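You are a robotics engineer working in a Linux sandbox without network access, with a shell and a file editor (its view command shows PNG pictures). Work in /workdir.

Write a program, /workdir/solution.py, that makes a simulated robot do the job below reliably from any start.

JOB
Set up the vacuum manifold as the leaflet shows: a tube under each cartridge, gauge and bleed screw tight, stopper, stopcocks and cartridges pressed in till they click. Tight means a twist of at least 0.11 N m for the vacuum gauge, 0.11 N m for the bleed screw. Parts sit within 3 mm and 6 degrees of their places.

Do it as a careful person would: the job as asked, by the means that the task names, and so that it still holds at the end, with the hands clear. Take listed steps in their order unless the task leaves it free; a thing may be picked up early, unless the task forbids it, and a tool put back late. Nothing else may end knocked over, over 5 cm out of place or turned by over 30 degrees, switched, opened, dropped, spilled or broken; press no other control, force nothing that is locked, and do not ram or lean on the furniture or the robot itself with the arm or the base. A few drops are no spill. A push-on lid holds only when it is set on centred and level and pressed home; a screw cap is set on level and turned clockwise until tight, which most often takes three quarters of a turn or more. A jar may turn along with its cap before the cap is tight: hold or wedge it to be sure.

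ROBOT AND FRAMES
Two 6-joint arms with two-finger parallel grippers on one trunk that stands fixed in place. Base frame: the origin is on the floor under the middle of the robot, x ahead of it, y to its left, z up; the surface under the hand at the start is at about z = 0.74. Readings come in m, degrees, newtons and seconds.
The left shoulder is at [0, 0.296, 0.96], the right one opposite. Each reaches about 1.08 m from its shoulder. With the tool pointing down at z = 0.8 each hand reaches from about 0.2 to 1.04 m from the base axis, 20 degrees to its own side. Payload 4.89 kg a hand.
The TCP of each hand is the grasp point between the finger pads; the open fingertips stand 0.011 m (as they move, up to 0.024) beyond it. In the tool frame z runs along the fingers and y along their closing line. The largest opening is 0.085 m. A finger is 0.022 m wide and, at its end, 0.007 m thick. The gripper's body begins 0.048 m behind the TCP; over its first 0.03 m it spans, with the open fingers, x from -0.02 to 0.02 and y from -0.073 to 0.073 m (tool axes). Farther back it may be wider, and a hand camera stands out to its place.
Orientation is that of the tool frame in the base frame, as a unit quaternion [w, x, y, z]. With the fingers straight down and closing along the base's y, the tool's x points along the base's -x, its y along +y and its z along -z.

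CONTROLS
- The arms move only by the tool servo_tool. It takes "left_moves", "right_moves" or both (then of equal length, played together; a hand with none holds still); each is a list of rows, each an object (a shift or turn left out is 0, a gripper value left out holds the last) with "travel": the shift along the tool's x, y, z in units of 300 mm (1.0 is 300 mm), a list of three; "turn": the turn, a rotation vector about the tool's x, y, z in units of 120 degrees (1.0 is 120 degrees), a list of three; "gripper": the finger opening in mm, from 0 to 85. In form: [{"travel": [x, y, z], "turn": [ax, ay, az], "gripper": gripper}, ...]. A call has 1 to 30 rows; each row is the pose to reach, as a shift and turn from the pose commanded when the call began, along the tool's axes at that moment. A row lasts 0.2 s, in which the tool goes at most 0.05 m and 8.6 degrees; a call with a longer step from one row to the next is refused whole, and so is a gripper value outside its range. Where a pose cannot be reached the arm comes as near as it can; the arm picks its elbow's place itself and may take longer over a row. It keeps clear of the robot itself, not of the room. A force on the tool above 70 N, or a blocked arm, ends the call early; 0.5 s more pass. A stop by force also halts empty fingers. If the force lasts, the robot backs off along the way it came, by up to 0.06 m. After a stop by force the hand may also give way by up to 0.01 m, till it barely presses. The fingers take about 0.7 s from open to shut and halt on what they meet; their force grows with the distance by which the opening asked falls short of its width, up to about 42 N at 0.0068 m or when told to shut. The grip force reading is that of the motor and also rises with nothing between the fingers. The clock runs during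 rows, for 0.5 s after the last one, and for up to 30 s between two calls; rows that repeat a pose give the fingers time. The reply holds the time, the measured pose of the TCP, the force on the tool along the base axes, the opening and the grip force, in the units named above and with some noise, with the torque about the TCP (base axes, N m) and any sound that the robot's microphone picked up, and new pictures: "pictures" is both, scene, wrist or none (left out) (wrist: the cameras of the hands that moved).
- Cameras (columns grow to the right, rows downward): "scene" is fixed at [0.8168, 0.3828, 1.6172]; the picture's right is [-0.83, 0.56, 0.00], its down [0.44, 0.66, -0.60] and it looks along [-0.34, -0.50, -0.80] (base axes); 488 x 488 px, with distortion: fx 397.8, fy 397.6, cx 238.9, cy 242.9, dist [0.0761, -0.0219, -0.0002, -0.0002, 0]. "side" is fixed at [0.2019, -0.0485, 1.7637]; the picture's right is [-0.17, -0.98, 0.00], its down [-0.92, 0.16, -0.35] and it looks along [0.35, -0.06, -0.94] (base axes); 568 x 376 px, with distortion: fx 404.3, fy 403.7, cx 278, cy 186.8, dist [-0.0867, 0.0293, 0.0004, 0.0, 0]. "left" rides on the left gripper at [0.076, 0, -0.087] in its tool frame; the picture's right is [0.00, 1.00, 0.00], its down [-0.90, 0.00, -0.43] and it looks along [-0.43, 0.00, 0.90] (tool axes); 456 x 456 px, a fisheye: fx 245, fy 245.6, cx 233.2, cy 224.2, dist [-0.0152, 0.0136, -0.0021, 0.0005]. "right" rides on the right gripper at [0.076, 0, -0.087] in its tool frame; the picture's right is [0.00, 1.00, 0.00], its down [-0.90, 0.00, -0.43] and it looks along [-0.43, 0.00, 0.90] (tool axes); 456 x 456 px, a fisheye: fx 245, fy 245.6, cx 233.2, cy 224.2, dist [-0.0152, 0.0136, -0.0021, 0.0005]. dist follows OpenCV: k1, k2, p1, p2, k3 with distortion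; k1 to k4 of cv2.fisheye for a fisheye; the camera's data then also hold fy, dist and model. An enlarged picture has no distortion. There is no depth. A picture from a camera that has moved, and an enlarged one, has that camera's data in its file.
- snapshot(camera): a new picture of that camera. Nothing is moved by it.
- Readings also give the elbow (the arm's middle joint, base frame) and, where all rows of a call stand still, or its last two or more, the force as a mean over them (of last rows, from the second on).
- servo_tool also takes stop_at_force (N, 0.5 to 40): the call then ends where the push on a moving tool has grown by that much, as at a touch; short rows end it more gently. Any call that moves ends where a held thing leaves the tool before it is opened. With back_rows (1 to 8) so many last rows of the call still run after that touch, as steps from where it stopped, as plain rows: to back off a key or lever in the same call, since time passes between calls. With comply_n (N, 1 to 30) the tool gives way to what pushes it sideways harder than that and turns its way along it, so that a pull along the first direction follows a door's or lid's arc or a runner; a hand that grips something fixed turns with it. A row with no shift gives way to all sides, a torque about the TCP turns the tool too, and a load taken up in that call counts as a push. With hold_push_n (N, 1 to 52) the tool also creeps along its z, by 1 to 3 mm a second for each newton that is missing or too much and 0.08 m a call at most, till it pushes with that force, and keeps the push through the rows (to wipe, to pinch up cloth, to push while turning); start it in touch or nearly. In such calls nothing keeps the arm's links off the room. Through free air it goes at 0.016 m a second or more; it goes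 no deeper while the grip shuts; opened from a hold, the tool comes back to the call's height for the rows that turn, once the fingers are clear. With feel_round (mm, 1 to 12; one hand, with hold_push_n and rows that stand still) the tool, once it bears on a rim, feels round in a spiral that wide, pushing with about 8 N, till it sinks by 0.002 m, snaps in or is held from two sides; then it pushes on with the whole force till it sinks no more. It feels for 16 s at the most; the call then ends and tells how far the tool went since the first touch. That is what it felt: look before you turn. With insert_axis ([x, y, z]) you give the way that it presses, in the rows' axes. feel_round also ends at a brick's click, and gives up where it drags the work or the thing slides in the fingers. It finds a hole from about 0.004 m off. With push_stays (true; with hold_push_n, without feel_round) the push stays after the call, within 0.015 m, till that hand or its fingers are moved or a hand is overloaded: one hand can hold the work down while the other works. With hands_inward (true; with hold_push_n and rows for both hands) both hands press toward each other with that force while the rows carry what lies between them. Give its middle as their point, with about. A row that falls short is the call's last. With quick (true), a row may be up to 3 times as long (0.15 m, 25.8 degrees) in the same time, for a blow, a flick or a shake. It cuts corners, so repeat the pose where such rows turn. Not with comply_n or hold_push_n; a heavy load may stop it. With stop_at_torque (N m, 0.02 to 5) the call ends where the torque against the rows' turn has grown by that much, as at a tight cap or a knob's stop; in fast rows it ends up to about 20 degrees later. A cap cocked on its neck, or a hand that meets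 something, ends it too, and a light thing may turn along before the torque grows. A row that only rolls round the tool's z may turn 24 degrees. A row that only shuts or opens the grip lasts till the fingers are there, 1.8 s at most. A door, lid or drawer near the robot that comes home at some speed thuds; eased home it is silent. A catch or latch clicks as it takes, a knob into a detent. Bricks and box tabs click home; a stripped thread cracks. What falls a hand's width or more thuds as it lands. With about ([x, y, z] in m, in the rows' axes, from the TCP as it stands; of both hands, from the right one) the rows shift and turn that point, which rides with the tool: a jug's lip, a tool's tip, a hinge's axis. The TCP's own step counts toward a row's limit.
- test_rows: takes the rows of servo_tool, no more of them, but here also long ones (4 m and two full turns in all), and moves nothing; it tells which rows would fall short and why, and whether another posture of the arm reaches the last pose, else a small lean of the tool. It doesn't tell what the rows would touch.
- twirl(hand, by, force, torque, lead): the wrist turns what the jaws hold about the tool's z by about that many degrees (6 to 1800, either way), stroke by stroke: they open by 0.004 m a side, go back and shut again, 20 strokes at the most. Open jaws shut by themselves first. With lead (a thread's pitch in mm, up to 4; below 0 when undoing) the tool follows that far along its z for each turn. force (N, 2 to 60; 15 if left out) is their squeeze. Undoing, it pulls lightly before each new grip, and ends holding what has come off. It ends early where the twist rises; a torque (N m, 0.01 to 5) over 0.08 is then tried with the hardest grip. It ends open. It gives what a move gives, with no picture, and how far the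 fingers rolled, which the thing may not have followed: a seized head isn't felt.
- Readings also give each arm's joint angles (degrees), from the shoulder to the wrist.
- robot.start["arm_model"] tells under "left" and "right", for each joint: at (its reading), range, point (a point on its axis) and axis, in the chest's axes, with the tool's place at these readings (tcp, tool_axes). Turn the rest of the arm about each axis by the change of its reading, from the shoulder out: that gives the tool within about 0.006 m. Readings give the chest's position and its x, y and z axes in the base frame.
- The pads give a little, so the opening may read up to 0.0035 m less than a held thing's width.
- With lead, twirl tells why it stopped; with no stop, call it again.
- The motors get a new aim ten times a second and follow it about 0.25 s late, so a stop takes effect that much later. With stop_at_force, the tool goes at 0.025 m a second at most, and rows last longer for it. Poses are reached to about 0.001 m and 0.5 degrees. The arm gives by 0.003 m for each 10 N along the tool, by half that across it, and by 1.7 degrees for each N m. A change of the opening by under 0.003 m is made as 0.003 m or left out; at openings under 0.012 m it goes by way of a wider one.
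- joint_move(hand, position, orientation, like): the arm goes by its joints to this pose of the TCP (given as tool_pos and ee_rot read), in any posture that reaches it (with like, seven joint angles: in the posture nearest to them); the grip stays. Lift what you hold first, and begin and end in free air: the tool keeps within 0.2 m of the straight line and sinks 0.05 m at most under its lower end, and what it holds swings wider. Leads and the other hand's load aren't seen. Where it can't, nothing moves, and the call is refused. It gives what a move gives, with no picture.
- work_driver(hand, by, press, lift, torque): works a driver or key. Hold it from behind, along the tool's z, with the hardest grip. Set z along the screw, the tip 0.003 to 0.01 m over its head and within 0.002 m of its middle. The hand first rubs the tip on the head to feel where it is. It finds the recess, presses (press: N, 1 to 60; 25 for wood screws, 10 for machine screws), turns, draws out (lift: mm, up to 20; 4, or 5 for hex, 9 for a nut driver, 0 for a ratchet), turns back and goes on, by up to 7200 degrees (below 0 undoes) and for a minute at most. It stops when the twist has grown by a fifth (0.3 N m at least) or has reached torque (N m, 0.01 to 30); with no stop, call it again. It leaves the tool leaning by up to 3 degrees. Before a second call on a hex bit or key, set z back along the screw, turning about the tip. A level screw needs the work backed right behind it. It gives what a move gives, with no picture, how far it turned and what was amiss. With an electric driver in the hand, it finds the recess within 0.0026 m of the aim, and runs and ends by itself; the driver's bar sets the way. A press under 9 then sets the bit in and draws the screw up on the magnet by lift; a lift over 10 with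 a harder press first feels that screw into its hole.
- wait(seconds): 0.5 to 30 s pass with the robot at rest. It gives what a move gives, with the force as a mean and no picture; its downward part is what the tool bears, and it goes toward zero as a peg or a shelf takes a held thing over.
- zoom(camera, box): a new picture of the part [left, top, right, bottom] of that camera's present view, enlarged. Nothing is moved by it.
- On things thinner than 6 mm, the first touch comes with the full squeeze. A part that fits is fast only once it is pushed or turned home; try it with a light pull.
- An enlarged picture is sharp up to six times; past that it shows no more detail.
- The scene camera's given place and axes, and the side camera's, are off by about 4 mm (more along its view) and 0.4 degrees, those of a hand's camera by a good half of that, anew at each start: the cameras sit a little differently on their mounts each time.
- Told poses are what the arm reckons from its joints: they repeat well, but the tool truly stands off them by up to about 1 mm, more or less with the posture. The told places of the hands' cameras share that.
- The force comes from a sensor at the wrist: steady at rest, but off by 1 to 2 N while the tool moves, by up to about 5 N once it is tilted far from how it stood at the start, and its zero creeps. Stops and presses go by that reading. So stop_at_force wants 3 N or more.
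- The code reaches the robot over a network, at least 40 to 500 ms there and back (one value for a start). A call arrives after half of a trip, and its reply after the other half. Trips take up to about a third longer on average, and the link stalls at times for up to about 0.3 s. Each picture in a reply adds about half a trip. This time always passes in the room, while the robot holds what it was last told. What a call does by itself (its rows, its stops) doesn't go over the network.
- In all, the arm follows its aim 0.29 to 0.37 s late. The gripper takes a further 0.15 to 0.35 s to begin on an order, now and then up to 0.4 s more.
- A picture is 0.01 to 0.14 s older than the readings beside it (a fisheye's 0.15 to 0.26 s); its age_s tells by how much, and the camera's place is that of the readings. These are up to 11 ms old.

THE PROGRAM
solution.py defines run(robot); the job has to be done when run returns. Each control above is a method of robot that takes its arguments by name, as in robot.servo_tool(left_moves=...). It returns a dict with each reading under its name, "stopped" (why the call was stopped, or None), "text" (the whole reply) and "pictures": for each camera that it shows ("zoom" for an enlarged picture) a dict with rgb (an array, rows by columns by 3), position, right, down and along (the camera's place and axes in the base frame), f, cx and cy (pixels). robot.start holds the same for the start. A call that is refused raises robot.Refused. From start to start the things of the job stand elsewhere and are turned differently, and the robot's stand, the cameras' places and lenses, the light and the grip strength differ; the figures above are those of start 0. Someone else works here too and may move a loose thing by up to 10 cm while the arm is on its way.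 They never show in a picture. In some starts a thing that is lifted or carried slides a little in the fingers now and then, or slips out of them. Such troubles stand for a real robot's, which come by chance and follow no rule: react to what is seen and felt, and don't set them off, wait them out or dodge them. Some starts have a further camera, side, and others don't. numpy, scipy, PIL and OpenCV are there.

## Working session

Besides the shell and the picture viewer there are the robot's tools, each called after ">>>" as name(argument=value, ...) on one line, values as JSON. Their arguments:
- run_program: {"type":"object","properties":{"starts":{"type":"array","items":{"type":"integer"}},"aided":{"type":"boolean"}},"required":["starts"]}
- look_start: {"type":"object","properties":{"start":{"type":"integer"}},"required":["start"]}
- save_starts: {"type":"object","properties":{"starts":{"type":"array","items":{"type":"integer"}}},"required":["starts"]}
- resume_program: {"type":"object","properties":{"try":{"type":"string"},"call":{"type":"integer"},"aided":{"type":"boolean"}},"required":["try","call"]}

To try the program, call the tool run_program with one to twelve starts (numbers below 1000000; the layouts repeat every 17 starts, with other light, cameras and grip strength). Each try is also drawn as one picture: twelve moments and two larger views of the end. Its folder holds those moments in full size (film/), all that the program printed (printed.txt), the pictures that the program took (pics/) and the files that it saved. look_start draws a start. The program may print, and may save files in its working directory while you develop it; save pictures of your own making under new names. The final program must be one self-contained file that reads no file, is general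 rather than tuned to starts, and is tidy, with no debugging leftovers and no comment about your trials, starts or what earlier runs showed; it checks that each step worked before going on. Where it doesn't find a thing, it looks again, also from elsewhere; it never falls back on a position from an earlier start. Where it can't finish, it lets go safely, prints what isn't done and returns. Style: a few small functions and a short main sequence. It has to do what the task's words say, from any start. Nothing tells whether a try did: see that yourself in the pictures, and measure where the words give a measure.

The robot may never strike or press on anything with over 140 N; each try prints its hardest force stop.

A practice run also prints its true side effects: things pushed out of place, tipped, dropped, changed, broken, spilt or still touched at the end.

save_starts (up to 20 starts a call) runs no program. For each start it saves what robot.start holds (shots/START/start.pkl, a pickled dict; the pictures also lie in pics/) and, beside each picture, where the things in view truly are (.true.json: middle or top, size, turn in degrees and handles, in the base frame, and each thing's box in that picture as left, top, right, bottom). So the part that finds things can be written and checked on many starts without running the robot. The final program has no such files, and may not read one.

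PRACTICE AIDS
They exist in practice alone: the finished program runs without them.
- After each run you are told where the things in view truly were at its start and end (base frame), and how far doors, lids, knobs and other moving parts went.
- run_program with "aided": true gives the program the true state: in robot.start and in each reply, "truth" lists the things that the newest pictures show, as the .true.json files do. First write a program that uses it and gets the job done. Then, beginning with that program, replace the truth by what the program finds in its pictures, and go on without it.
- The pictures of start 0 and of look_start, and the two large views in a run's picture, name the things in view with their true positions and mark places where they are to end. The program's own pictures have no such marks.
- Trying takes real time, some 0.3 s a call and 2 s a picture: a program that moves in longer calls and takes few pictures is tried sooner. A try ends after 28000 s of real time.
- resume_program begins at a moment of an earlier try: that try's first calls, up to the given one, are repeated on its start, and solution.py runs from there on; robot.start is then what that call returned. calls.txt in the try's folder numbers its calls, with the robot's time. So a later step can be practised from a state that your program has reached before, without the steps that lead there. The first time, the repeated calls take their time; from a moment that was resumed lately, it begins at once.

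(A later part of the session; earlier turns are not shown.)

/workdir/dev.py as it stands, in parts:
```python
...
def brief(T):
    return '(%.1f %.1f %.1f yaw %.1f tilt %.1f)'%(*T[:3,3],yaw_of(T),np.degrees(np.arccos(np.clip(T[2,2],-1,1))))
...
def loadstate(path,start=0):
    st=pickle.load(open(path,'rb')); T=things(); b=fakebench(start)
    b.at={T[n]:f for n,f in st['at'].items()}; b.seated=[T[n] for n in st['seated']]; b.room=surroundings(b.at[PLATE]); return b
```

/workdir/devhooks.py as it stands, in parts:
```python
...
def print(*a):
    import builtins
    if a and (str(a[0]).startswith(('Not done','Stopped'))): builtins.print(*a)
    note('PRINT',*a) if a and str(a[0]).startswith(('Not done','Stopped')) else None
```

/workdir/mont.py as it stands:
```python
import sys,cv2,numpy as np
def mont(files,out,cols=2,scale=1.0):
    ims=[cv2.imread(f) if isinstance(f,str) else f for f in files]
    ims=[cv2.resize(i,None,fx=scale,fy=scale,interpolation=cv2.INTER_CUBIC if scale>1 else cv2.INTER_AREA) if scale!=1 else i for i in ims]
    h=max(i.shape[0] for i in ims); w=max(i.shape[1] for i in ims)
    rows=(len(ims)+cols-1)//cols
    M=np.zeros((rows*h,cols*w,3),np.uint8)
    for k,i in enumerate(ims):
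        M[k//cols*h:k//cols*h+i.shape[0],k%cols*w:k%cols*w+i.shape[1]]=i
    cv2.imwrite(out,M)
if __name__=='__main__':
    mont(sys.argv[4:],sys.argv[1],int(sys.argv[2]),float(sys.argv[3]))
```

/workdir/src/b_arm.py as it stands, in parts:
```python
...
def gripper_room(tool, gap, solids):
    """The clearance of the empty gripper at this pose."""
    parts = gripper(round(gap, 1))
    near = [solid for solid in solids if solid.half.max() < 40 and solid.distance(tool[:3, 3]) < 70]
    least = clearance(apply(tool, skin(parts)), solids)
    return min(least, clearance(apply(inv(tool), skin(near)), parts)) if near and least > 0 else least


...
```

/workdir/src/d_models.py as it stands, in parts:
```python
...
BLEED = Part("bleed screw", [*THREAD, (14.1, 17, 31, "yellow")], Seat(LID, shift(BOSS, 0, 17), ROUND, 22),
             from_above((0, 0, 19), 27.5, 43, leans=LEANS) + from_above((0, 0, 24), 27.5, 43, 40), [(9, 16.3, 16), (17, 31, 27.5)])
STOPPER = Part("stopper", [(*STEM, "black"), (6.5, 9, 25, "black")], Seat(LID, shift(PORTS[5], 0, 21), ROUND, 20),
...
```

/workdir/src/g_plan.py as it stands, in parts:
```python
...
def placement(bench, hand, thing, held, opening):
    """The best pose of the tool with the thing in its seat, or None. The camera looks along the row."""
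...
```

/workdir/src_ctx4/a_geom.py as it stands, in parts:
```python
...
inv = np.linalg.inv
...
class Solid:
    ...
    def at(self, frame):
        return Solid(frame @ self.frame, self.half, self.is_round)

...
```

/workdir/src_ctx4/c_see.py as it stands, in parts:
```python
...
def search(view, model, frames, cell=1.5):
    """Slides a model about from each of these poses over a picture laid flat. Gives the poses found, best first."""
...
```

```bash
cd /workdir; cat src/g_plan.py src/z_main.py; cat devhooks.py build.py
```

```text
# ---------------------------------------------------------------- choosing grasps

HOVER = 45


@functools.cache
def grasps_across(part, low, high, width):
    """Grasps on a stretch of a part that come from its +x side, square or at a slant."""
    pad = np.array([(x, 0, z) for x in range(-11, 12) for z in range(-37, 1)])
    girth = max(section[0] for section in part.sections) + 1.5
    free_from = max(spot(grasp.pose, z=fingertip(grasp.width))[2] for grasp in part.tops) - 1
    grasps = []
    for lean, depth in itertools.product(range(-90, 91, 15), (3, 4.5, 5.5, 7, 11, 15)):
        slant = turn(Y, lean - 90)
        across, _, along = apply(slant, pad).T
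        sink = -depth - across.min()
        beside, on_axis = along[np.abs(across + sink) < girth], along[np.abs(across + sink) < 0.7]
        for offset in np.linspace(high - beside.max(), low + 1 - beside.min(), 2 if lean or high - low < 10 else 5):
            contact = min(high, on_axis.max() + offset) - max(low, on_axis.min() + offset)
            if contact > 4.5:
                grasps.append(Grasp(shift(sink, 0, offset) @ slant @ shift(z=-fingertip(width)), width, width + 10,
                                    40 / contact + 30 / min(depth, 8) + 30 / width,
                                    "pass" if beside.max() + offset < free_from else "shift"))
    return grasps


def grasps_by_ends(part):
    return [Grasp(shift(-depth, aside, part.length / 2) @ turn(Y, -90) @ turn(Z, 90) @ shift(z=-fingertip(part.length)),
                  part.length, min(85, part.length + 11), 10 + abs(aside) + 30 / depth, "shift")
            for depth in (3, 5, 7) for aside in (0, -4, 4, -7.5, 7.5)]


def grasps_over_fin(part):
    """Grasps across body and fin of a stopcock that rests on both."""
    square = [grasp for high in (22, 28, 31) for grasp in grasps_across(part, high - 15, high, 20)
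              if grasp.pose[0, 2] < -0.99 and spot(grasp.pose, z=fingertip(20))[0] < -5]
    return [grasp._replace(pose=turn(Z, roll * side) @ shift(y=-3.4 * side) @ grasp.pose, cost=grasp.cost + 40)
            for side in (1, -1) for roll in (110, 118, 102) for grasp in square]


def all_grasps(thing, frame):
    """The grasps on a thing that come from above as it lies."""
    grasps = list(thing.tops)
    if isinstance(thing, Part):
        up = np.degrees(np.arctan2(frame[2, 1], frame[2, 0]))
        rolls = ROUND[::2] if abs(frame[2, 2]) > 0.7 else (0, -12, 12, -25, 25, -40, 40)
        sides = [grasp for hold in thing.holds for grasp in grasps_across(thing, *hold)] + grasps_by_ends(thing)
        sides = [grasp._replace(pose=spin @ grasp.pose) for spin in (turn(Z, up + roll) for roll in rolls) for grasp in sides]
        sides += grasps_over_fin(thing) if thing.fin else []
        grasps += [grasp._replace(pose=grasp.pose @ flip) for flip in (np.eye(4), turn(Z, 180)) for grasp in sides]
    return [grasp for grasp in grasps if frame[2, :3] @ grasp.pose[:3, 2] < -0.6]


def grasp_room(thing, frame, grasp, solids):
    """The clearance of the fingers from other things as they come and shut; below 0 if they don't get there."""
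    tool, own = frame @ grasp.pose, placed(thing.solids, frame)
    least = gripper_room(tool, grasp.opening, solids)
    if least < 0 or gripper_room(tool, grasp.width + 1, own) < 0.2:
        return -1
    for back in (0, 8, 18, 30):
        if gripper_room(tool @ shift(z=-back), grasp.opening, own) < 1:
            return -1
        least = min(least, gripper_room(tool @ shift(z=-back), grasp.opening, solids))
    return least


def placement(bench, hand, thing, held, opening):
    """The best pose of the tool with the thing in its seat, or None. The camera looks along the row."""
    seat, solids = bench.seat_of(thing), bench.solids(without=thing)
    toward = bench.at[thing.seat.carrier][:3, 0] * (-1 if thing is BLEED else 1)
    tools = [seat @ turn(Z, yaw) @ inv(held) for yaw in thing.seat.yaws]
    tools.sort(key=lambda tool: angle_between(tool, hand.park) + 200 * norm(tool[:3, 0] - toward))
    for margin, tool in itertools.product((2.5, 0.5), tools):
        if (hand.arm_fits(tool, solids) and hand.arm_fits(shift(z=thing.seat.rise + 20) @ tool, solids)
                and gripper_room(tool, opening, solids) > margin):
            return tool
    return None


def meeting(bench, giver, part, held, width, margin=1):
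    """A grasp for the other hand and a pose of the part at which that can take it over, or None."""
    taker, giving, solids = giver.other, inv(held), bench.solids(without=part)
    fingers = placed(gripper(round(width)) + gripper(round(width + 10))[:4], giving)
    toward, tank = bench.at[part.seat.carrier][:3, 0], bench.at[TANK][:3, 3]
    options = []
    for grasp in part.tops:
        seated = bench.seat_of(part) @ grasp.pose
        options.append((grasp.cost + 25 * abs(grasp.pose[:3, 1] @ giving[:3, 1])
                        - (10 * seated[:3, 0] @ toward if part.fin else 0), grasp))
    for _, grasp in sorted(options, key=lambda option: option[0]):
        if (min(gripper_room(grasp.pose, gap, fingers) for gap in (grasp.width, grasp.opening)) < margin
                or gripper_room(grasp.pose, grasp.width + 1, part.solids) < 0.2
                or placement(bench, taker, part, inv(grasp.pose), grasp.opening) is None):
            continue
        facing = (giving[:3, 2] - grasp.pose[:3, 2]) * giver.chain.side
        upright = inv(frame_along(facing, giving[:3, 2] + grasp.pose[:3, 2], part.middle))
        for height, ahead, roll, swing in itertools.product(
                (100, 150, 220), (-170, -230), (0, 25, -25, 60, -60, 90, -90, 180), (0, 25, -25)):
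            place = np.array([tank[0] + ahead, -40, TABLE + height])
            frame = shift(*place) @ turn(Z, swing) @ turn(Y, -roll) @ frame_along(Y, -Z) @ upright
            give, take = frame @ giving, frame @ grasp.pose
            ends = [(giver, give), (giver, give @ shift(z=-HOVER)), (taker, take), (taker, take @ shift(z=-2 * HOVER))]
            if (all(hand.chain.reaches(tool) for hand, tool in ends)
                    and all(hand.arm_fits(tool, solids) and gripper_room(tool, 40, solids) > 20 for hand, tool in ends)
                    and taker.arm_fits(take, giver.body(give))):
                return grasp, frame
    return None


def choose_grasp(bench, thing):
    """The hand and the grasp that suit a thing best as it lies, if any."""
    frame = bench.at[thing]
    lowest = apply(frame, skin(thing.solids))[:, 2].min()
    level = lowest if isinstance(thing, Part) and abs(lowest - TABLE) < 4 else TABLE
    solids = bench.solids(without=thing, level=level - 0.5)
    table, others = solids[:1], solids[1:]
    options = []
    for grasp in all_grasps(thing, frame):
        tool = frame @ grasp.pose
        if apply(tool, skin(gripper(round(grasp.width, 1))[:4]))[:, 2].min() > level + 0.8:
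            missed = sum(apart(tool, miss) < 10 and angle_between(tool, miss) < 12 for miss in bench.misses)
            options += [(grasp.cost + effort(hand, tool) + 0.5 * (180 - tilt_of(tool)) + 30 * missed, hand, grasp)
                        for hand in bench.hands if hand.chain.reaches(tool)]
    options.sort(key=lambda option: option[0])
    near = {hand: solids + hand.other.body(hand.other.park) for hand in bench.hands}

    @functools.cache
    def room(index):
        _, hand, grasp = options[index]
        tool = frame @ grasp.pose
        if not all(hand.arm_fits(tool @ shift(z=-back), near[hand]) for back in (0, HOVER)):
            return -1
        return grasp_room(thing, frame, grasp, others) if gripper_room(tool, grasp.opening, table) > 1 else -1

    for use, margin in (("seat", 2.5), ("seat", 1), ("pass", 2.5), ("pass", 1.2), ("shift", 2.5), ("shift", 0.3)):
        for index, (_, hand, grasp) in enumerate(options):
            if use not in (grasp.use, "shift") or room(index) < margin:
                continue
            if (use == "seat" and placement(bench, hand, thing, inv(grasp.pose), grasp.opening) is not None
                    or use == "pass" and meeting(bench, hand, thing, inv(grasp.pose), grasp.width) or use == "shift"):
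                note('plan', thing.name, hand.name, use, 'w', grasp.width, 'room', float(room(index)), brief(frame @ grasp.pose))  # DEV
                return hand, grasp._replace(use=use)
    return None, None
# ---------------------------------------------------------------- the job

STEPS = [(RACK, lay_in), *((tube, set_in) for tube in TUBES), (LID, lay_in), (GAUGE, screw_in), (BLEED, screw_in),
         *((part, click_in) for part in (STOPPER, *STOPCOCKS, *CARTRIDGES))]
ATTEMPTS = 8


def do_step(bench, thing, fasten):
    if thing in bench.seated: return  # DEV
    checkpoint(bench, thing)  # DEV
    for _ in range(ATTEMPTS):
        try:
            install(bench, thing, fasten)
        except Trouble as trouble:
            print(f"{thing.name}: {trouble}")
            note('TROUBLE', trouble)  # DEV
        if thing in bench.seated:
            return
    if thing in FITTINGS and not any(hand.thing for hand in bench.hands): return  # DEV
    raise Trouble(f"the {thing.name} could not be put in")


def withdraw(bench, hand):
    """Lays down what a hand still holds and takes it away."""
    try:
        if hand.thing:
            set_down(bench, hand)
        bench.park(hand)
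    except Trouble as trouble:
        print(trouble)


def run(robot):
    bench = Bench(robot)
    try:
        calibrate(bench)
        find_everything(bench)
        for thing, fasten in STEPS:
            do_step(bench, thing, fasten)
    except Trouble as trouble:
        print("Stopped:", trouble)
    for hand in bench.hands:
        withdraw(bench, hand)
    print("Not done:", ", ".join(thing.name for thing, _ in STEPS if thing not in bench.seated) or "nothing")
import pickle, base64, time, traceback, re
np.set_printoptions(precision=2, suppress=True, linewidth=200)
STATE=None
_S={'t':0,'n':0,'pic':0}
def _log(s):
    with open('log.txt','a') as f: f.write(s+'\n')
def note(*a):
    _log('## '+' '.join(('%.2f'%x if isinstance(x,float) else str(x)) for x in a))
def brief(T):
    return '(%.1f %.1f %.1f yaw %.1f tilt %.1f)'%(*T[:3,3],yaw_of(T),np.degrees(np.arccos(np.clip(T[2,2],-1,1))))
def trace(hand,control,args,reply):
    _S['n']+=1; _S['t']=reply['time_s']
    a={k:(len(v) if k.endswith('_moves') else v) for k,v in args.items()}
    extra=[l for l in reply['text'].split('\n') if not re.match(r'(time_s|left_|right_|chest|left joints allow|right joints allow)',l) and l.strip()]
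    _log('%d %.1fs %s %s %s -> %s gap %.1f F%s T%s %s %s'%(_S['n'],reply['time_s'],hand.name[0],control[:5],' '.join('%s=%s'%(k.replace('left_','').replace('right_',''),v) for k,v in a.items()),brief(hand.tool),hand.gap,hand.force.round(1),hand.torque.round(2),reply['stopped'] or '',' | '.join(extra)[:400]))
def keep(view,picture):
    _S['n']+=1; _S['pic']+=1; view.number=_S['n']
    _log('%d zoom %s f=%.0f'%(_S['n'],view.hand.name[0],view.focal))
    with open('views.pkl','ab') as f: pickle.dump(dict(n=_S['n'],hand=view.hand.name,distance=view.distance,tool=view.hand.tool,gap=view.hand.gap,eye=view.hand.eye,told=view.told,other=(view.hand.other.tool,view.hand.other.gap)),f)
STOP=None
def delta(axes,a,b):
    "b against a in axes"
    d=inv(axes)@b@inv(a)@axes
    return 'd[%.1f %.1f %.1f | %.1f %.1f %.1f]'%(*d[:3,3],*Rotation.from_matrix(d[:3,:3]).as_rotvec(degrees=True))
def show(views,thing,frame):
    with open('fits.pkl','ab') as f: pickle.dump(dict(views=[v.number for v in views],thing=thing.name,frame=frame),f)
def _things(): return {t.name:t for t in [TANK,RACK,LID,PLATE,STAND,*TUBES,*FITTINGS]}
def checkpoint(bench,thing):
    st=dict(n=_S['n'],at={t.name:f for t,f in bench.at.items()},lost={t.name:f for t,f in bench.lost.items()},seated=[t.name for t in bench.seated],mount=[h.eye for h in bench.hands])
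    pickle.dump(st,open('state_%s.pkl'%thing.name.replace(' ','_'),'wb'))
    note('=====',thing.name,'call',_S['n'],'t',float(_S['t']))
    if STOP==thing.name: raise Trouble('dev stop')
def restore(bench):
    if not STATE: return False
    st=pickle.loads(base64.b64decode(STATE)); T=_things(); _S['n']=st['n']+3
    bench.at={T[n]:f for n,f in st['at'].items()}; bench.lost.update({T[n]:f for n,f in st.get('lost',{}).items()})
    bench.seated=[T[n] for n in st['seated']]; bench.in_stand=[t for t in TUBES if t not in bench.seated]
    for h,m in zip(bench.hands,st['mount']): h.eye=m
    bench.room=surroundings(bench.at[PLATE]); return True
_calibrate,_find_everything=calibrate,find_everything
def calibrate(bench):
    if not restore(bench): _calibrate(bench)
def find_everything(bench):
    if not STATE: _find_everything(bench)
def print(*a):
    import builtins
    if a and (str(a[0]).startswith(('Not done','Stopped'))): builtins.print(*a)
    note('PRINT',*a) if a and str(a[0]).startswith(('Not done','Stopped')) else None
"""python3 build.py [final | exp/file.py | -] [state.pkl] [stop=name]"""
import glob,sys,base64,re
args=[a for a in sys.argv[1:] if '=' not in a]; opts=dict(a.split('=') for a in sys.argv[1:] if '=' in a)
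what=args[0] if args else '-'
files=sorted(glob.glob('/workdir/src/[a-z]_*.py'))
text='\n\n\n'.join(open(f).read().strip('\n') for f in files)+'\n'
if what=='final':
    text=''.join(l for l in text.splitlines(True) if not l.rstrip().endswith('# DEV'))
else:
    text+='\n\n'+open('/workdir/devhooks.py').read()
    if len(args)>1: text+='\nSTATE=%r\n'%base64.b64encode(open(args[1],'rb').read())
    if 'stop' in opts: text+='\nSTOP=%r\n'%opts['stop'].replace('_',' ')
    if what!='-': text+='\n\n'+open(what).read()
    if len(args)>1:
        import pickle; s=pickle.load(open('/workdir/shots/0/start.pkl','rb'))
        text+='''
_run=run
def run(robot):
    pics={n:robot.snapshot(camera=n)['pictures'][n] for n in ('left','right')}
    robot.start={'arm_model':%r,**robot.wait(seconds=0.5),'pictures':pics}
    _run(robot)
'''%(s['arm_model'],)
compile(text,'solution.py','exec')
open('/workdir/solution.py','w').write(text)
print(len(text.splitlines()),'lines')
```

```bash
cd /workdir; cat src/h_work.py; cat dev.py; cat lg tr
```

```text
# ---------------------------------------------------------------- measuring from close by

def glance(hand, thing, frame):
    width = thing.length + 50 if isinstance(thing, Part) else 150
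    return [hand.look(spot(frame, *point), width) for point in thing.glances]


def look_twice(hand, thing, frame, solids):
    """Pictures of a thing from where the hand is and, for a small part, from beside that too."""
    views = glance(hand, thing, frame)
    for aside in ((0, 50), (0, -50), (0, 30), (0, -30), (-40, 0), (30, 0)) if isinstance(thing, Part) else ():
        second = hand.aim @ shift(*aside, -15)
        if hand.arm_fits(second, solids) and gripper_room(second, hand.gap, solids) > 8:
            hand.line(second)
            return views + glance(hand, thing, frame)
    return views


def measure(bench, hand, thing):
    """Measures a loose thing from close by. If it is not there, it is forgotten."""
    frame = bench.at[thing]
    views = look_twice(hand, thing, frame, bench.solids())
    hiders = bench.hiders(other for other in (PLATE, STAND, RACK, LID) if isinstance(thing, Part))
    if isinstance(thing, Fixture):
        tries = [(frame, UPRIGHT, 0.05), (frame, ANY_WAY, 0)] if tilt_of(frame) > 0.1 else [(frame, UPRIGHT, 0)]
    elif thing in TUBES and tilt_of(frame) < 10:
        tries = [(frame, (3, 3, 1, 1, 1, 0), 0)]
    else:
        lowest = apply(frame, skin(thing.solids))[:, 2].min()
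        _, fresh = sight_part(views[0], thing, views[0].on_level(views[0].project(middle_of(thing, frame)), lowest)[0])
        tries = [(guess, slack, bonus) for guess in (frame, fresh) if guess is not None
                 for slack, bonus in ((ANY_WAY, 0), (UPRIGHT, 0.03))]
    fits = [(*fit(views, thing, guess, slack, hiders=hiders, axes=shift(*middle_of(thing, guess))), bonus)
            for guess, slack, bonus in tries]
    frame, score, _ = max(fits, key=lambda item: item[1] + item[2])
    note('measure', thing.name, ' '.join('%.2f' % s for _, s, _ in fits), brief(frame), 'was', brief(bench.at[thing]))  # DEV
    show(views, thing, frame)  # DEV
    if score < thing.sure:
        bench.forget(thing)
        raise Trouble(f"the {thing.name} is not where it was")
    bench.at[thing] = frame


def measure_held(bench, hand):
    """Measures how the thing sits between the fingers. It may have slid down or swung about the pads."""
    thing, frame = hand.thing, hand.tool @ hand.held
    views = glance(hand, thing, frame)
    axes = hand.tool @ shift(z=fingertip(hand.gap) - 8)
    spin = np.abs(hand.held[:3, 2]) * (10 if thing in STOPCOCKS and hand.grasp.use == "seat" else 0)
    sideways = 0.1 if isinstance(thing, Part) else 1
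    best, score = fit(views, thing, frame, (sideways, 0.3, 3, *spin + (0.5, 0.3, 0.5)), (2.5, 1.5, 0.8, 0.5), axes=axes)
    note('held', thing.name, float(score), delta(axes, frame, best), 'gap', float(hand.gap))  # DEV
    for drop in (0, 5, 10):
        slid, rival = fit(views, thing, shift(z=-drop) @ frame, (sideways, 0.3, 4, *spin + (1, 12, 1)), axes=axes)
        if rival > score + 0.1:
            best, score = slid, rival
            note('  slid', drop, float(score), delta(axes, frame, best))  # DEV
    show(views, thing, best)  # DEV
    hand.held = inv(hand.tool) @ best


def measure_carrier(bench, hand, carrier):
    """Measures the tank, rack or lid from where the hand is, and finds it anew if it has been moved."""
    frame = bench.at[carrier]
    views = glance(hand, carrier, frame)
    hiders = placed(hand.load, hand.tool) + bench.hiders(thing for thing in bench.seated if isinstance(thing, Part))
    frame, score = fit(views, carrier, frame, UPRIGHT, (6, 4, 2.5, 1.5, 0.8, 0.5), hiders)
    note('carrier', carrier.name, float(score), brief(frame), delta(frame, bench.at[carrier], frame))  # DEV
    show(views, carrier, frame)  # DEV
    if score < carrier.sure:
        find_fixtures(bench, [LID if carrier is LID else TANK], frame[:3, 3], near=True)
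        raise Trouble(f"the {carrier.name} is not where it was")
    bench.update(carrier, frame)


# ---------------------------------------------------------------- taking, passing and laying down

def close_on(bench, hand, thing, frame, grasp):
    """Brings the open fingers round a thing and shuts them."""
    goal = frame @ grasp.pose
    hand.line(goal @ shift(z=-HOVER), gap=grasp.opening)
    hand.line(goal @ shift(z=-8), step=5, rest=0, stop_at_force=8)
    if apart(hand.tool, goal) < 11:
        hand.line(goal, step=2, stop_at_force=6)
    if apart(hand.tool, goal) < 2.5 and max(grasp.width - 4, 0.3) < hand.grip(0) < grasp.width + 2.5:
        hand.thing, hand.grasp, hand.held, hand.tries = thing, grasp, inv(hand.tool) @ frame, 0
        return
    bench.misses.append(goal)
    hand.grip(grasp.opening)
    hand.line(goal @ shift(z=-HOVER))
    raise Trouble(f"the fingers did not close on the {thing.name}")


def let_go(hand, back=55):
    hand.thing = None
    hand.grip(hand.grasp.opening)
    hand.line(hand.aim @ shift(z=-back), step=12)


def take(bench, thing):
    """Finds a thing, measures it from where the fingers set out and grips it. Gives the hand."""
    if thing not in bench.at:
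        find(bench, thing)
    looker = looked = None
    for _ in range(6):
        hand, grasp = choose_grasp(bench, thing)
        if not hand:
            looker, hand = None, bench.face(middle_of(thing, bench.at[thing]), -Z, 170 if isinstance(thing, Part) else 230)
            if hand:
                measure(bench, hand, thing)
            continue
        hover = bench.at[thing] @ grasp.pose @ shift(z=-HOVER)
        if hand is looker and apart(hover, looked) < 15 and angle_between(hover, looked) < 20:
            close_on(bench, hand, thing, bench.at[thing], grasp)
            del bench.at[thing]
            bench.in_stand = [tube for tube in bench.in_stand if tube is not thing]
            return hand
        bench.go(hand, hover, grasp.opening + 10)
        measure(bench, hand, thing)
        looker, looked = hand, hover
    raise Trouble(f"no grasp reaches the {thing.name}")


def lift(hand):
    hand.line(shift(z=45 if hand.thing in TUBES else 14) @ hand.aim, step=6, rest=0)
    hand.line(hand.aim @ shift(z=-HOVER), step=15)


def hand_over(bench, giver):
    """Passes a part to the other hand, which takes it from its top end. Gives that hand."""
    part, taker = giver.thing, giver.other
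    measure_held(bench, giver)
    plan = meeting(bench, giver, part, giver.held, giver.grasp.width, 0.1)
    if not plan:
        set_down(bench, giver)
        raise Trouble(f"the {part.name} can't be passed as it is held")
    grasp, frame = plan
    bench.go(giver, frame @ inv(giver.held))
    measure_held(bench, giver)
    frame = giver.tool @ giver.held
    taker.travel(frame @ grasp.pose @ shift(z=-max(HOVER, part.length - 15)), bench.solids(), grasp.opening + 10)
    fingers = placed(gripper(round(giver.gap)), giver.tool)
    views = look_twice(taker, part, frame, bench.solids() + fingers)
    guesses = [frame @ shift(z=along) @ turn(Z, spin) for along in (0, -3, 3) for spin in (0, -12, 12)[:3 if part.fin else 1]]
    frame, score = max((fit(views, part, guess, (3, 3, 3, 2, 2, 12 * bool(part.fin)), hiders=fingers,
                            axes=guess @ shift(*part.middle)) for guess in guesses), key=lambda item: item[1])
    note('offered', part.name, float(score), delta(frame, giver.tool @ giver.held, frame))  # DEV
    show(views, part, frame)  # DEV
    if score < part.sure - 0.1:
        raise Trouble(f"the {part.name} is not seen in the other hand")
    close_on(bench, taker, part, frame, grasp)
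    let_go(giver)
    return taker


def set_down(bench, hand):
    """Lays what the hand holds on a free part of the table."""
    thing, solids = hand.thing, bench.solids()
    now, points = hand.tool @ hand.held, skin(thing.solids)
    lying = isinstance(thing, Part) and abs(now[2, 2]) < 0.9
    axis = now[:3, 2] * (1, 1, 0) if lying else Z * (1 if isinstance(thing, Fixture) else now[2, 2])
    level = frame_along(axis, now[:3, 0]) @ shift(*-thing.middle)
    level = shift(z=TABLE - apply(level, points)[:, 2].min()) @ level
    places = [bench.at[PLATE][:3, 3] * (1, 1, 0) + (x, y, 0) for x in range(-250, 150, 40) for y in range(0, 500, 40)]
    places.sort(key=lambda place: norm(place[:2] - hand.tool[:2, 3]))
    for margin, place, yaw in itertools.product((45, 20, 8), places, (0, 45, -45, 90, -90, 135, -135)):
        frame = shift(*place) @ turn(Z, yaw) @ level
        goal = frame @ inv(hand.held)
        if (clearance(apply(frame, points), solids[1:]) > margin and hand.arm_fits(goal, solids)
                and gripper_room(goal, hand.grasp.opening, solids[1:]) > margin / 2):
            bench.go(hand, shift(z=40) @ goal)
            hand.line(shift(z=-3) @ goal, step=2, stop_at_force=4)
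            bench.at[thing] = frame
            return let_go(hand)
    raise Trouble(f"there is no room to lay the {thing.name} down")


# ---------------------------------------------------------------- seating

def carry_to_seat(bench, hand):
    """Carries a thing over its seat and measures both. Gives the tool's pose with the thing seated."""
    thing, carrier, up = hand.thing, hand.thing.seat.carrier, shift(z=hand.thing.seat.rise)
    goal = placement(bench, hand, thing, hand.held, hand.grasp.opening)
    if goal is None:
        set_down(bench, hand)
        raise Trouble(f"the {thing.name} can't be seated as it is held")
    yaw = inv(bench.seat_of(thing)) @ goal @ hand.held
    if carrier is TANK:
        eye = spot(inv(bench.at[TANK]) @ up @ goal @ CAMERA)
        bench.go(hand, shift(*bench.at[TANK][:3, 1] * ((-76 if thing is RACK else -160) - eye[1]) + 15 * Z) @ up @ goal)
        measure_carrier(bench, hand, carrier)
        hand.line(up @ bench.seat_of(thing) @ yaw @ inv(hand.held))
    else:
        bench.go(hand, up @ goal)
        measure_carrier(bench, hand, carrier)
    measure_held(bench, hand)
    goal = bench.seat_of(thing) @ yaw @ inv(hand.held)
    hand.line(shift(z=-7) @ up @ goal)
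    return goal


def nearest_seat(bench, thing, frame):
    seats = [bench.seat_of(thing) @ turn(Z, yaw) for yaw in thing.seat.yaws]
    return min(seats, key=lambda seat: angle_between(seat, frame))


def goal_in_place(bench, hand):
    """The tool's pose with its part seated if that already stands in its hole, else None."""
    frame = hand.tool @ hand.held
    seat = nearest_seat(bench, hand.thing, frame)
    aside, above = norm((frame - seat)[:2, 3]), (frame - seat)[2, 3]
    if isinstance(hand.thing, Part) and aside < 4 and abs(above) < 7 and tilt_of(frame) < 10:
        return shift(*(frame - seat)[:2, 3]) @ seat @ inv(hand.held)
    return None


def height_over(hand, goal):
    return hand.tool[2, 3] - goal[2, 3]


def lower(hand, goal, enough):
    """Lowers a thing till it touches, which has to be no higher than this over its seat."""
    if height_over(hand, goal) > 30:
        hand.line(shift(z=8) @ goal, step=5, rest=0, stop_at_force=6)
    if height_over(hand, goal) < 30:
        hand.line(shift(z=-5) @ goal, step=1.5, stop_at_force=5)
    note('touch', hand.thing.name, float(height_over(hand, goal)))  # DEV
    if hand.thing in FITTINGS and enough < height_over(hand, goal) < 13:
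        hand.press(10, feel_round=4)
        note('felt', hand.thing.name, float(height_over(hand, goal)), delta(goal, goal, hand.tool))  # DEV
    if height_over(hand, goal) > enough:
        hand.line(shift(z=hand.thing.seat.rise - height_over(hand, goal)) @ hand.aim, step=8)
        raise Trouble(f"the {hand.thing.name} caught on its way in")


def release(bench, hand, goal):
    bench.at[hand.thing] = goal @ hand.held
    let_go(hand)


def check_seated(bench, hand, thing):
    """Looks how a thing sits after the hand has let it go."""
    views = glance(hand, thing, bench.at[thing])
    slack = (4, 4, 2, 2, 2, 4) if isinstance(thing, Fixture) else (1, 1, 1, 0.5, 0.5, 10)
    frame, score = fit(views, thing, bench.at[thing], slack)
    seat = nearest_seat(bench, thing, frame)
    note('seated', thing.name, float(score), delta(seat, seat, frame))  # DEV
    show(views, thing, frame)  # DEV
    bench.at[thing] = frame
    if score < thing.sure - 0.1 or apart(frame, seat) > 7 or angle_between(frame, seat) > 4:
        raise Trouble(f"the {thing.name} does not sit right")


def set_in(bench, hand, goal):
    """Stands a tube in its hole."""
    lower(hand, goal, 4)
    release(bench, hand, goal)


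def lay_in(bench, hand, goal):
    """Lays the rack into the tank or the lid onto it, and presses it down."""
    thing = hand.thing
    lower(hand, goal, 4)
    hand.press(35 if thing is LID else 8)
    release(bench, hand, goal)
    check_seated(bench, hand, thing)
    frame = bench.at[thing]
    bench.at[thing] = flat(*frame[:3, 3], yaw_of(frame) + 180 * (frame[:3, 0] @ bench.at[TANK][:3, 0] < 0))


def screw_in(bench, hand, goal):
    """Sets a thread into its boss and turns it till it is tight."""
    part = hand.thing
    lower(hand, goal, 6.5)
    frame, height, hand.thing = hand.tool @ hand.held, height_over(hand, goal), None
    bench.at[part] = frame
    if tilt_of(hand.tool) < 175:
        hand.grip(hand.grasp.opening)
        hand.line(frame_along(-Z, hand.tool[:3, 0], spot(frame @ part.tops[0].pose)), step=5, stop_at_force=6)
    start = hand.tool
    replies = (hand.call("twirl", hand=hand.name, by=1440, force=25, torque=TIGHT, lead=1.5) for _ in range(2))
    tight = any("rose to the torque" in reply["text"] for reply in replies)
    height += height_over(hand, start)
    note('twirled', part.name, tight, float(height))  # DEV
    let_go(hand)
    if not tight or height > 2.5:
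        raise Trouble(f"the {part.name} is not tight")


def press_top(hand, part, frame):
    """Presses a part down with the shut fingertips."""
    touch = frame_along(-Z, hand.tool[:3, 0], spot(frame, z=part.length + fingertip(0)))
    hand.line(shift(z=12) @ touch, gap=0)
    hand.line(shift(z=-5) @ touch, step=1.5, stop_at_force=5)
    height = height_over(hand, touch)
    if abs(height) < 4:
        hand.press(40)
    note('pressed top', part.name, float(height), "snap" in hand.heard)  # DEV
    hand.line(shift(z=30) @ touch, step=10)
    if abs(height) >= 4:
        raise Trouble(f"the {part.name} did not click")


def click_in(bench, hand, goal):
    """Feeds a stem into its port and presses till it clicks: by the grip or, if that slides, on its top."""
    part, hand.heard = hand.thing, ""
    lower(hand, goal, 5)
    for force in (18, 26):
        if "snap" not in hand.heard:
            hand.press(force)
            note('pressed', part.name, force, float(height_over(hand, goal)), "snap" in hand.heard)  # DEV
    release(bench, hand, goal)
    if "snap" not in hand.heard:
        press_top(hand, part, bench.at[part])
    if part.fin:
        check_seated(bench, hand, part)


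def install(bench, thing, fasten):
    """Gets one thing from wherever it is into its seat, or to where it can be taken better."""
    hand, goal = next((hand for hand in bench.hands if hand.thing), None), None
    if not hand:
        hand = take(bench, thing)
        goal = goal_in_place(bench, hand)
        if goal is None:
            lift(hand)
    hand.tries += 1
    if goal is None:
        if hand.grasp.use == "shift" or hand.tries > 3:
            set_down(bench, hand)
            return
        hand = hand_over(bench, hand) if hand.grasp.use == "pass" else hand
        goal = carry_to_seat(bench, hand)
    fasten(bench, hand, goal)
    bench.seated.append(thing)
    if isinstance(thing, Part):
        bench.at[thing] = bench.seat_of(thing)
import glob,json,pickle,time,sys
import numpy as np, cv2
from mont import mont
np.set_printoptions(precision=2,suppress=True,linewidth=170)
def keep(*a): pass
def trace(*a): pass
def note(*a): pass
for f in sorted(glob.glob('/workdir/src/[a-y]_*.py')): exec(compile(open(f).read(),f,'exec'))
class FakeHand:
    def __init__(s): s.eye=CAMERA[:3,3]; s.tool=np.eye(4); s.gap=85; s.load=[]
def loadview(path,hand=None):
    path=path.replace('.png','').replace('.json','')
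    c=json.load(open(path+'.json')); c['rgb']=cv2.imread(path+'.png')[:,:,::-1].copy()
    if hand is None: hand=FakeHand(); hand.tool=shift(*(np.array(c['position'])*1000-CAMERA[:3,3]))
    v=View(c,hand,(c['position'][2]*1000-745)/max(.3,-c['along'][2])); v.raw=c['rgb']; return v
def draw(v,items,scale=1.0,gamma=0.7):
    im=np.ascontiguousarray((255*(v.raw[:,:,::-1]/255.)**gamma).astype(np.uint8))
    im=cv2.resize(im,None,fx=scale,fy=scale,interpolation=cv2.INTER_CUBIC)
    for model,T,*col in items:
        for u in v.project(apply(T,model.edges(v,T)[:,:3])):
            u=(u+.5)*scale-.5
            if np.abs(u).max()<5000: cv2.circle(im,(int(u[0]*16),int(u[1]*16)),12,col[0] if col else (255,0,255),-1,cv2.LINE_AA,4)
    return im
def truth(s):
    out={}
    for f in glob.glob(f'/workdir/shots/{s%17}/pics/*.true.json'):
        for t in json.load(open(f))['things']: out[(t['name'],tuple(t['centre']))]=t
    return list(out.values())
def runviews(run):
    """views of a try, with the tool, gap and mount error they were taken with"""
    out=[]; f=open(run+'/views.pkl','rb'); files=sorted(glob.glob(run+'/pics/*_zoom.png'),key=lambda p:int(p.split('/')[-1].split('_')[0])); recs=[]
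    while True:
        try: recs.append(pickle.load(f))
        except EOFError: break
    files=files[-len(recs):] if len(files)>len(recs) else files
    for r,p in zip(recs,files):
        h=FakeHand(); h.name=r['hand']; h.eye=r['eye']; h.tool=r['tool']; h.gap=r['gap']
        v=loadview(p,h); v.tool=r['tool']; v.gap=r['gap']; v.n=r['n']; v.distance=r.get('distance',v.distance); v.other=r['other']; v.path=p; h.tool=v.tool
        assert np.abs(v.told-r['told']).max()<0.2,(p,r['n'])
        out.append(v)
    return out
def sheet(path,ims,cols):
    h,w=ims[0].shape[:2]; rows=-(-len(ims)//cols); out=np.zeros((rows*h,cols*w,3),np.uint8)
    for i,im in enumerate(ims): out[i//cols*h:i//cols*h+h,i%cols*w:i%cols*w+w]=im
    cv2.imwrite(path,out)
def brief(T):
    return '(%.1f %.1f %.1f yaw %.1f tilt %.1f)'%(*T[:3,3],yaw_of(T),np.degrees(np.arccos(np.clip(T[2,2],-1,1))))
class FakeRobot:
    def __init__(s,start): s.start=pickle.load(open(f'/workdir/shots/{start%17}/start.pkl','rb'))
def fakebench(start=0):
    b=Bench(FakeRobot(start))
    for h in b.hands: h.tool=h.park.copy()
    return b
def things(): return {t.name:t for t in [TANK,RACK,LID,PLATE,STAND,*TUBES,*FITTINGS]}
def loadstate(path,start=0):
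    st=pickle.load(open(path,'rb')); T=things(); b=fakebench(start)
    b.at={T[n]:f for n,f in st['at'].items()}; b.seated=[T[n] for n in st['seated']]; b.room=surroundings(b.at[PLATE]); return b
#!/usr/bin/env python3
"lg run [from-regex] [n] [width] ; env S=1 keeps sightings, N=1 notes only"
import sys,re,os
a=sys.argv[1:]+['']*4; L=open(f'/workdir/runs/{a[0]}/log.txt').read().split('\n')
if a[1]: L=L[next(i for i,l in enumerate(L) if re.search(a[1],l)):]
out=[]
for l in L:
    if ' zoom ' in l[:12] and not os.environ.get('Z'): continue
    if l.startswith('##   sight') and not os.environ.get('S'): continue
    if os.environ.get('N') and not l.startswith('##'): continue
    l=re.sub(r'head pan[^|]*\|?','',l).replace('np.float64','').replace('stopped in row','STOP').replace('stop_at_force','saf').replace(' servo moves=',' n').replace('yaw ','').replace('tilt ','').replace('the commanded pose is now the measured one','')
    l=re.sub(r' \((left|right) hand\): the force on the tool changed by as much as.*?(\||$)',' force |',l)
    l=re.sub(r' T\[[^\]]*\]',lambda m:m.group(0) if os.environ.get('T') else '',l); l=re.sub(r' +',' ',l)
    out.append(l[:int(a[3] or 200)])
print('\n'.join(out[:int(a[2] or 1000)]))
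#!/usr/bin/env python3
"tr RUNNUMBER [starts] : troubles per step"
import sys,glob,re,itertools
for d in sorted(glob.glob(f'/workdir/runs/{sys.argv[1]}_start*'),key=lambda p:int(p.split('start')[-1])):
    s=d.split('start')[-1]
    if sys.argv[2:] and s not in sys.argv[2:]: continue
    step='start'; out=[]; n=0
    for l in open(d+'/log.txt'):
        m=re.match(r'## ===== (.*) call (\d+)',l)
        if m: step=m.group(1)
        if l[0].isdigit(): n=l.split()[0]
        if l.startswith('## TROUBLE'): out.append((step,l[11:].strip().replace('the '+step,'~').replace('the ','').replace(' from fingers','').replace(' is not where it was',' gone'),n))
    txt=[]
    for st,g in itertools.groupby(out,key=lambda o:o[0]):
        txt.append(st+': '+', '.join((lambda L:f'{k}@{L[0][2]}'+(f' x{len(L)}' if len(L)>1 else ''))(list(gg)) for k,gg in itertools.groupby(g,key=lambda o:o[1])))
    print(f'S{s} (L{int(s)%17}):',' | '.join(txt))
```

```bash
cd /workdir; cat > t_plan.py <<'E'
from dev import *
import sys
b=loadstate('runs/023_start5/state_bleed_screw.pkl',5)
print(brief(b.at[BLEED]))
fr=b.at[BLEED]
for g in BLEED.tops[:3]:
    print(gripper_room(g.pose,g.width+1,BLEED.solids), gripper_room(g.pose,g.opening,BLEED.solids), [placement(b,h,BLEED,inv(g.pose),g.opening) is not None for h in b.hands])
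E
python3 t_plan.py; ./tr 023
```

```text
(732.4 -169.0 739.8 yaw 0.0 tilt 0.3)
0.14999999999999858 7.399999999999999 [True, True]
0.1499999999999968 7.399999999999997 [True, True]
0.14999999999999858 7.399999999999999 [True, True]
S0 (L0): bleed screw: no grasp reaches ~@207 x3 | green stopcock: fingers did not close on ~@472, ~ gone@476, no grasp reaches ~@478 x6 | yellow cartridge: fingers did not close on ~@628 | green cartridge: ~ did not click@692, left arm has no free way@692 x7 | purple cartridge: fingers did not close on ~@744, ~ caught on its way in@792 x2
S1 (L1): 
S2 (L2): rack: ~ slipped@80 | gauge: ~ is not tight@257 | bleed screw: fingers did not close on ~@283, ~ gone@287, ~ slipped@314 | stopper: fingers did not close on ~@386 x3 | red stopcock: right arm has no free way@454 x8 | blue stopcock: ~ slipped@551 | red cartridge: ~ did not click@661, left arm has no free way@661 x7 | blue cartridge: fingers did not close on ~@775
S3 (L3): rack: ~ caught on its way in@43 | gauge: ~ is not tight@197 | bleed screw: no grasp reaches ~@247 x2 | blue stopcock: fingers did not close on ~@521, right arm has no free way@521 x7 | red cartridge: ~ caught on its way in@593 | green cartridge: fingers did not close on ~@655 x8 | blue cartridge: ~ did not click@771, left arm has no free way@771 x7 | purple cartridge: ~ caught on its way in@806
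S4 (L4): 
S5 (L5): rack: right arm has no free way@39 x3 | bleed screw: no grasp reaches ~@298 | yellow stopcock: ~ slipped@451 | purple stopcock: fingers did not close on ~@568 x2 | purple cartridge: ~ caught on its way in@791 x2
S6 (L6): rack: ~ caught on its way in@50 x3, ~ gone@77, ~ slipped@97 | bleed screw: ~ slipped@316, ~ gone@322, ~ slipped@362 | red stopcock: ~ slipped@454 | green stopcock: ~ slipped@569 | blue stopcock: ~ slipped@617 | green cartridge: fingers did not close on ~@819 x3 | purple cartridge: fingers did not close on ~@949 x3
S7 (L7): rack: ~ caught on its way in@51 | bleed screw: no grasp reaches ~@256 x7 | stopper: fingers did not close on ~@410 | green stopcock: ~ slipped@561 | red cartridge: fingers did not close on ~@708 | green cartridge: fingers did not close on ~@782 x4, ~ gone@814 | blue cartridge: fingers did not close on ~@891 x3, ~ caught on its way in@963 x4
S8 (L8): bleed screw: no grasp reaches ~@289 | red stopcock: no grasp reaches ~@422 | green stopcock: ~ slipped@508 | yellow cartridge: right arm was stopped on its way@665, ~ slipped@666 x2, fingers did not close on ~@706 x3 | blue cartridge: fingers did not close on ~@847
```

```bash
cd /workdir; sed -i 's/27\.5, 43/28, 43/g; s/(17, 31, 27\.5)/(17, 31, 28)/' src/d_models.py; grep -n "BLEED = " -A2 src/d_models.py; 
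cat > cx <<'E'
#!/usr/bin/env python3
"cx run regex before after [max] : context of each match in the compact log"
import sys,re,subprocess
run,rx,b,a=sys.argv[1:5]; mx=int(sys.argv[5]) if len(sys.argv)>5 else 99
L=subprocess.run(['/workdir/lg',run,'','100000','170'],capture_output=True,text=True).stdout.split('\n')
n=0
for i,l in enumerate(L):
    if re.search(rx,l):
        n+=1
        if n>mx: break
        print('\n'.join(L[max(0,i-int(b)):i+int(a)+1])); print('--')
E
chmod +x cx; for s in 0 3; do echo == $s; ./cx 023_start$s "did not close" 9 0 3; done
```

```text
169:BLEED = Part("bleed screw", [*THREAD, (14.1, 17, 31, "yellow")], Seat(LID, shift(BOSS, 0, 17), ROUND, 22),
170-             from_above((0, 0, 19), 28, 43, leans=LEANS) + from_above((0, 0, 24), 28, 43, 40), [(9, 16.3, 16), (17, 31, 28)])
171-STOPPER = Part("stopper", [(*STEM, "black"), (6.5, 9, 25, "black")], Seat(LID, shift(PORTS[5], 0, 21), ROUND, 20),
== 0
465 1087.2s r n5 -> (749.3 -375.0 825.7 134.2 164.7) gap 24.1 F[ 0.6 -1. -0.1] 
## measure green stopcock 0.66 0.66 0.66 0.66 (728.1 -427.0 747.2 43.1 89.9) was (730.5 -427.8 746.5 43.8 90.0)
## plan green stopcock right pass w 4.30 room 27.50 (721.7 -420.1 767.9 133.1 164.9)
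467 1089.9s r n5 -> (714.2 -411.9 812.0 133.1 164.6) gap 14.0 F[0.6 0.2 0.2] 
468 1092.2s r n8 saf=8 -> (720.9 -418.6 775.8 133.1 164.6) gap 14.0 F[-0.3 -0.5 0.1] 
469 1094.2s r n7 saf=6 -> (721.7 -419.4 768.4 133.3 165.1) gap 14.0 F[ 0.1 -0.6 0.4] 
470 1095.5s r n2 -> (721.7 -419.4 768.5 133.3 165.1) gap 0.0 F[-0.4 -0.5 0.3] STOP 2 (right hand): the held thing left the tool; heard: thud | STOP 2 (right hand): the he
471 1097.0s r n2 -> (721.7 -419.4 768.5 133.3 165.1) gap 14.0 F[-0.5 -0.7 0.3] 
472 1098.6s r n4 -> (713.6 -411.8 811.2 133.3 165.1) gap 14.0 F[ 0.1 -0.3 -0.3] 
## TROUBLE the fingers did not close on the green stopcock
--
619 1416.0s r n11 -> (444.3 -84.0 898.0 -179.8 142.4) gap 40.9 F[-0.5 -1.4 0.6] 
621 1417.7s r n5 -> (444.1 -54.4 940.5 -179.8 142.4) gap 40.9 F[-0.5 -1.6 0.3] 
## offered yellow cartridge 0.78 d[-0.2 -0.1 3.1 | 0.1 -0.4 0.0]
623 1419.6s r n5 -> (443.4 -77.3 890.7 -179.7 142.7) gap 30.8 F[-0.5 -0.8 0.9] 
624 1421.8s r n8 saf=8 -> (443.7 -55.4 861.1 -179.7 142.7) gap 30.8 F[-0.4 -1.2 0.8] 
625 1423.9s r n7 saf=6 -> (443.6 -49.9 854.3 179.8 142.7) gap 30.8 F[-0.9 -1.5 1.1] 
626 1425.4s r n2 -> (443.6 -50.0 854.2 179.8 142.7) gap 18.5 F[-0.7 -1.5 1. ] 
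627 1426.8s r n2 -> (443.6 -50.0 854.2 179.8 142.7) gap 31.1 F[-1. -1.3 0.9] 
628 1428.3s r n4 -> (443.4 -77.6 890.6 -179.8 142.9) gap 31.1 F[-0.5 -1.2 0.3] 
## TROUBLE the fingers did not close on the yellow cartridge
--
736 1672.7s r n4 -> (561.9 -398.4 811.6 146.5 177.9) gap 36.1 F[ 0.6 -0.4 -0.3] 
738 1674.5s r n5 -> (588.7 -356.4 826.2 146.5 177.9) gap 36.1 F[ 0. -0.2 -0.8] 
## measure purple cartridge 0.60 0.59 0.61 0.60 (533.4 -380.2 748.1 -33.7 87.3) was (533.3 -380.7 747.5 -33.9 87.9)
## plan purple cartridge right shift w 15.50 room 2.55 (563.5 -400.2 767.0 146.4 177.3)
740 1678.5s r n5 -> (562.0 -398.7 812.1 146.4 177.4) gap 26.0 F[ 0.6 -0.5 -0.5] 
741 1680.8s r n8 saf=8 -> (563.6 -399.3 776.6 146.4 177.4) gap 25.5 F[ 0. -1.6 3.5] 
742 1682.1s r n7 saf=6 -> (563.3 -399.6 773.0 146.4 177.4) gap 26.0 F[ 0.1 -0.9 -0.3] STOP 4 force |
743 1683.1s r n2 -> (563.4 -399.6 773.0 146.4 177.4) gap 26.0 F[-0.1 -0.6 -0.4] 
744 1684.6s r n4 -> (562.1 -399.0 812.2 146.4 177.4) gap 26.0 F[ 0.1 -0.6 -1. ] 
## TROUBLE the fingers did not close on the purple cartridge
--
== 3
513 1325.6s l n17 -> (399.2 338.2 1102.0 -179.7 179.7) gap 31.7 F[-0.4 0.2 0.3] 
514 1329.7s r n16 -> (822.2 -267.7 799.5 153.8 140.0) gap 56.4 F[-1.2 -1.2 1.1] 
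516 1331.8s r n5 -> (790.9 -308.0 811.2 153.8 140.0) gap 56.4 F[-0.7 -1. 1. ] 
## measure blue stopcock 0.65 0.62 0.65 0.63 (862.2 -266.0 746.6 -30.1 90.0) was (862.4 -267.1 746.5 -26.6 90.0)
## plan blue stopcock right shift w 35 room 0.38 (849.3 -278.7 766.4 149.9 155.0)
518 1336.2s r n5 -> (832.6 -270.1 806.2 149.8 155.3) gap 46.3 F[-0.8 -1.3 1.2] 
519 1338.6s r n8 saf=8 -> (843.8 -276.6 778.4 149.9 155.2) gap 46.3 F[-0.7 -1.3 1.8] STOP 8 force |
520 1339.8s r n2 -> (843.7 -276.5 778.4 149.9 155.2) gap 46.3 F[-0.6 -1.3 1.4] 
521 1341.4s r n4 -> (832.6 -269.3 806.4 149.8 154.8) gap 46.3 F[-1. -1.2 0.8] 
## TROUBLE the fingers did not close on the blue stopcock
--
647 1641.5s r n16 -> (843.5 -353.2 813.0 109.9 168.1) gap 35.9 F[ 0. -0.8 0.9] 
649 1643.5s r n5 -> (794.6 -370.3 816.8 109.4 167.9) gap 35.9 F[ 0.2 -0.9 0.7] 
## measure green cartridge 0.54 0.51 0.55 0.55 (846.2 -314.7 747.1 -69.9 87.5) was (846.0 -315.9 747.9 -70.4 87.9)
## plan green cartridge right shift w 15.50 room 1.46 (853.6 -348.0 769.9 106.9 158.9)
651 1654.1s r n5 -> (840.3 -338.7 811.2 106.6 158.7) gap 26.0 F[-0.8 -1.4 0.7] 
652 1656.5s r n8 saf=8 -> (850.5 -346.5 777.8 106.6 158.8) gap 26.0 F[-1.5 -0.6 3.2] 
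653 1658.0s r n7 saf=6 -> (850.6 -346.5 777.7 106.7 158.9) gap 26.0 F[-0.7 -1.2 1.6] STOP 4 force |
654 1659.2s r n2 -> (850.7 -346.5 777.8 107.1 158.8) gap 26.0 F[-0.6 -1.3 1.1] 
655 1660.7s r n4 -> (840.4 -339.0 811.0 107.1 159.0) gap 26.0 F[-0.1 -1.3 0.6] 
## TROUBLE the fingers did not close on the green cartridge
--
656 1670.7s r n5 -> (846.6 -314.9 807.0 110.2 147.7) gap 35.9 F[-0.8 -1.5 0.4] 
658 1672.7s r n5 -> (796.6 -325.4 819.2 110.1 147.6) gap 35.9 F[-0.5 -1.7 1.2] 
## measure green cartridge 0.58 0.53 0.58 0.60 (845.5 -314.1 748.1 -70.5 88.2) was (846.2 -314.7 747.1 -69.9 87.5)
## plan green cartridge right shift w 15.50 room 0.63 (853.8 -337.4 768.3 109.6 148.2)
660 1684.7s r n5 -> (845.7 -315.0 806.7 109.4 148.2) gap 26.0 F[-1. -1.5 0.5] 
661 1687.0s r n8 saf=8 -> (852.8 -333.2 774.5 109.4 148.2) gap 26.0 F[-1. -1.2 0.9] 
662 1688.6s r n6 saf=6 -> (854.2 -335.2 773.0 109.4 148.2) gap 26.0 F[-0.8 -1.6 1.2] STOP 5 force |
663 1689.8s r n2 -> (854.3 -335.0 773.1 109.4 148.2) gap 26.0 F[-0.4 -1.2 1. ] 
664 1691.3s r n4 -> (845.7 -315.2 806.3 109.4 148.2) gap 26.0 F[-0.7 -1.5 1.2] 
## TROUBLE the fingers did not close on the green cartridge
--
```

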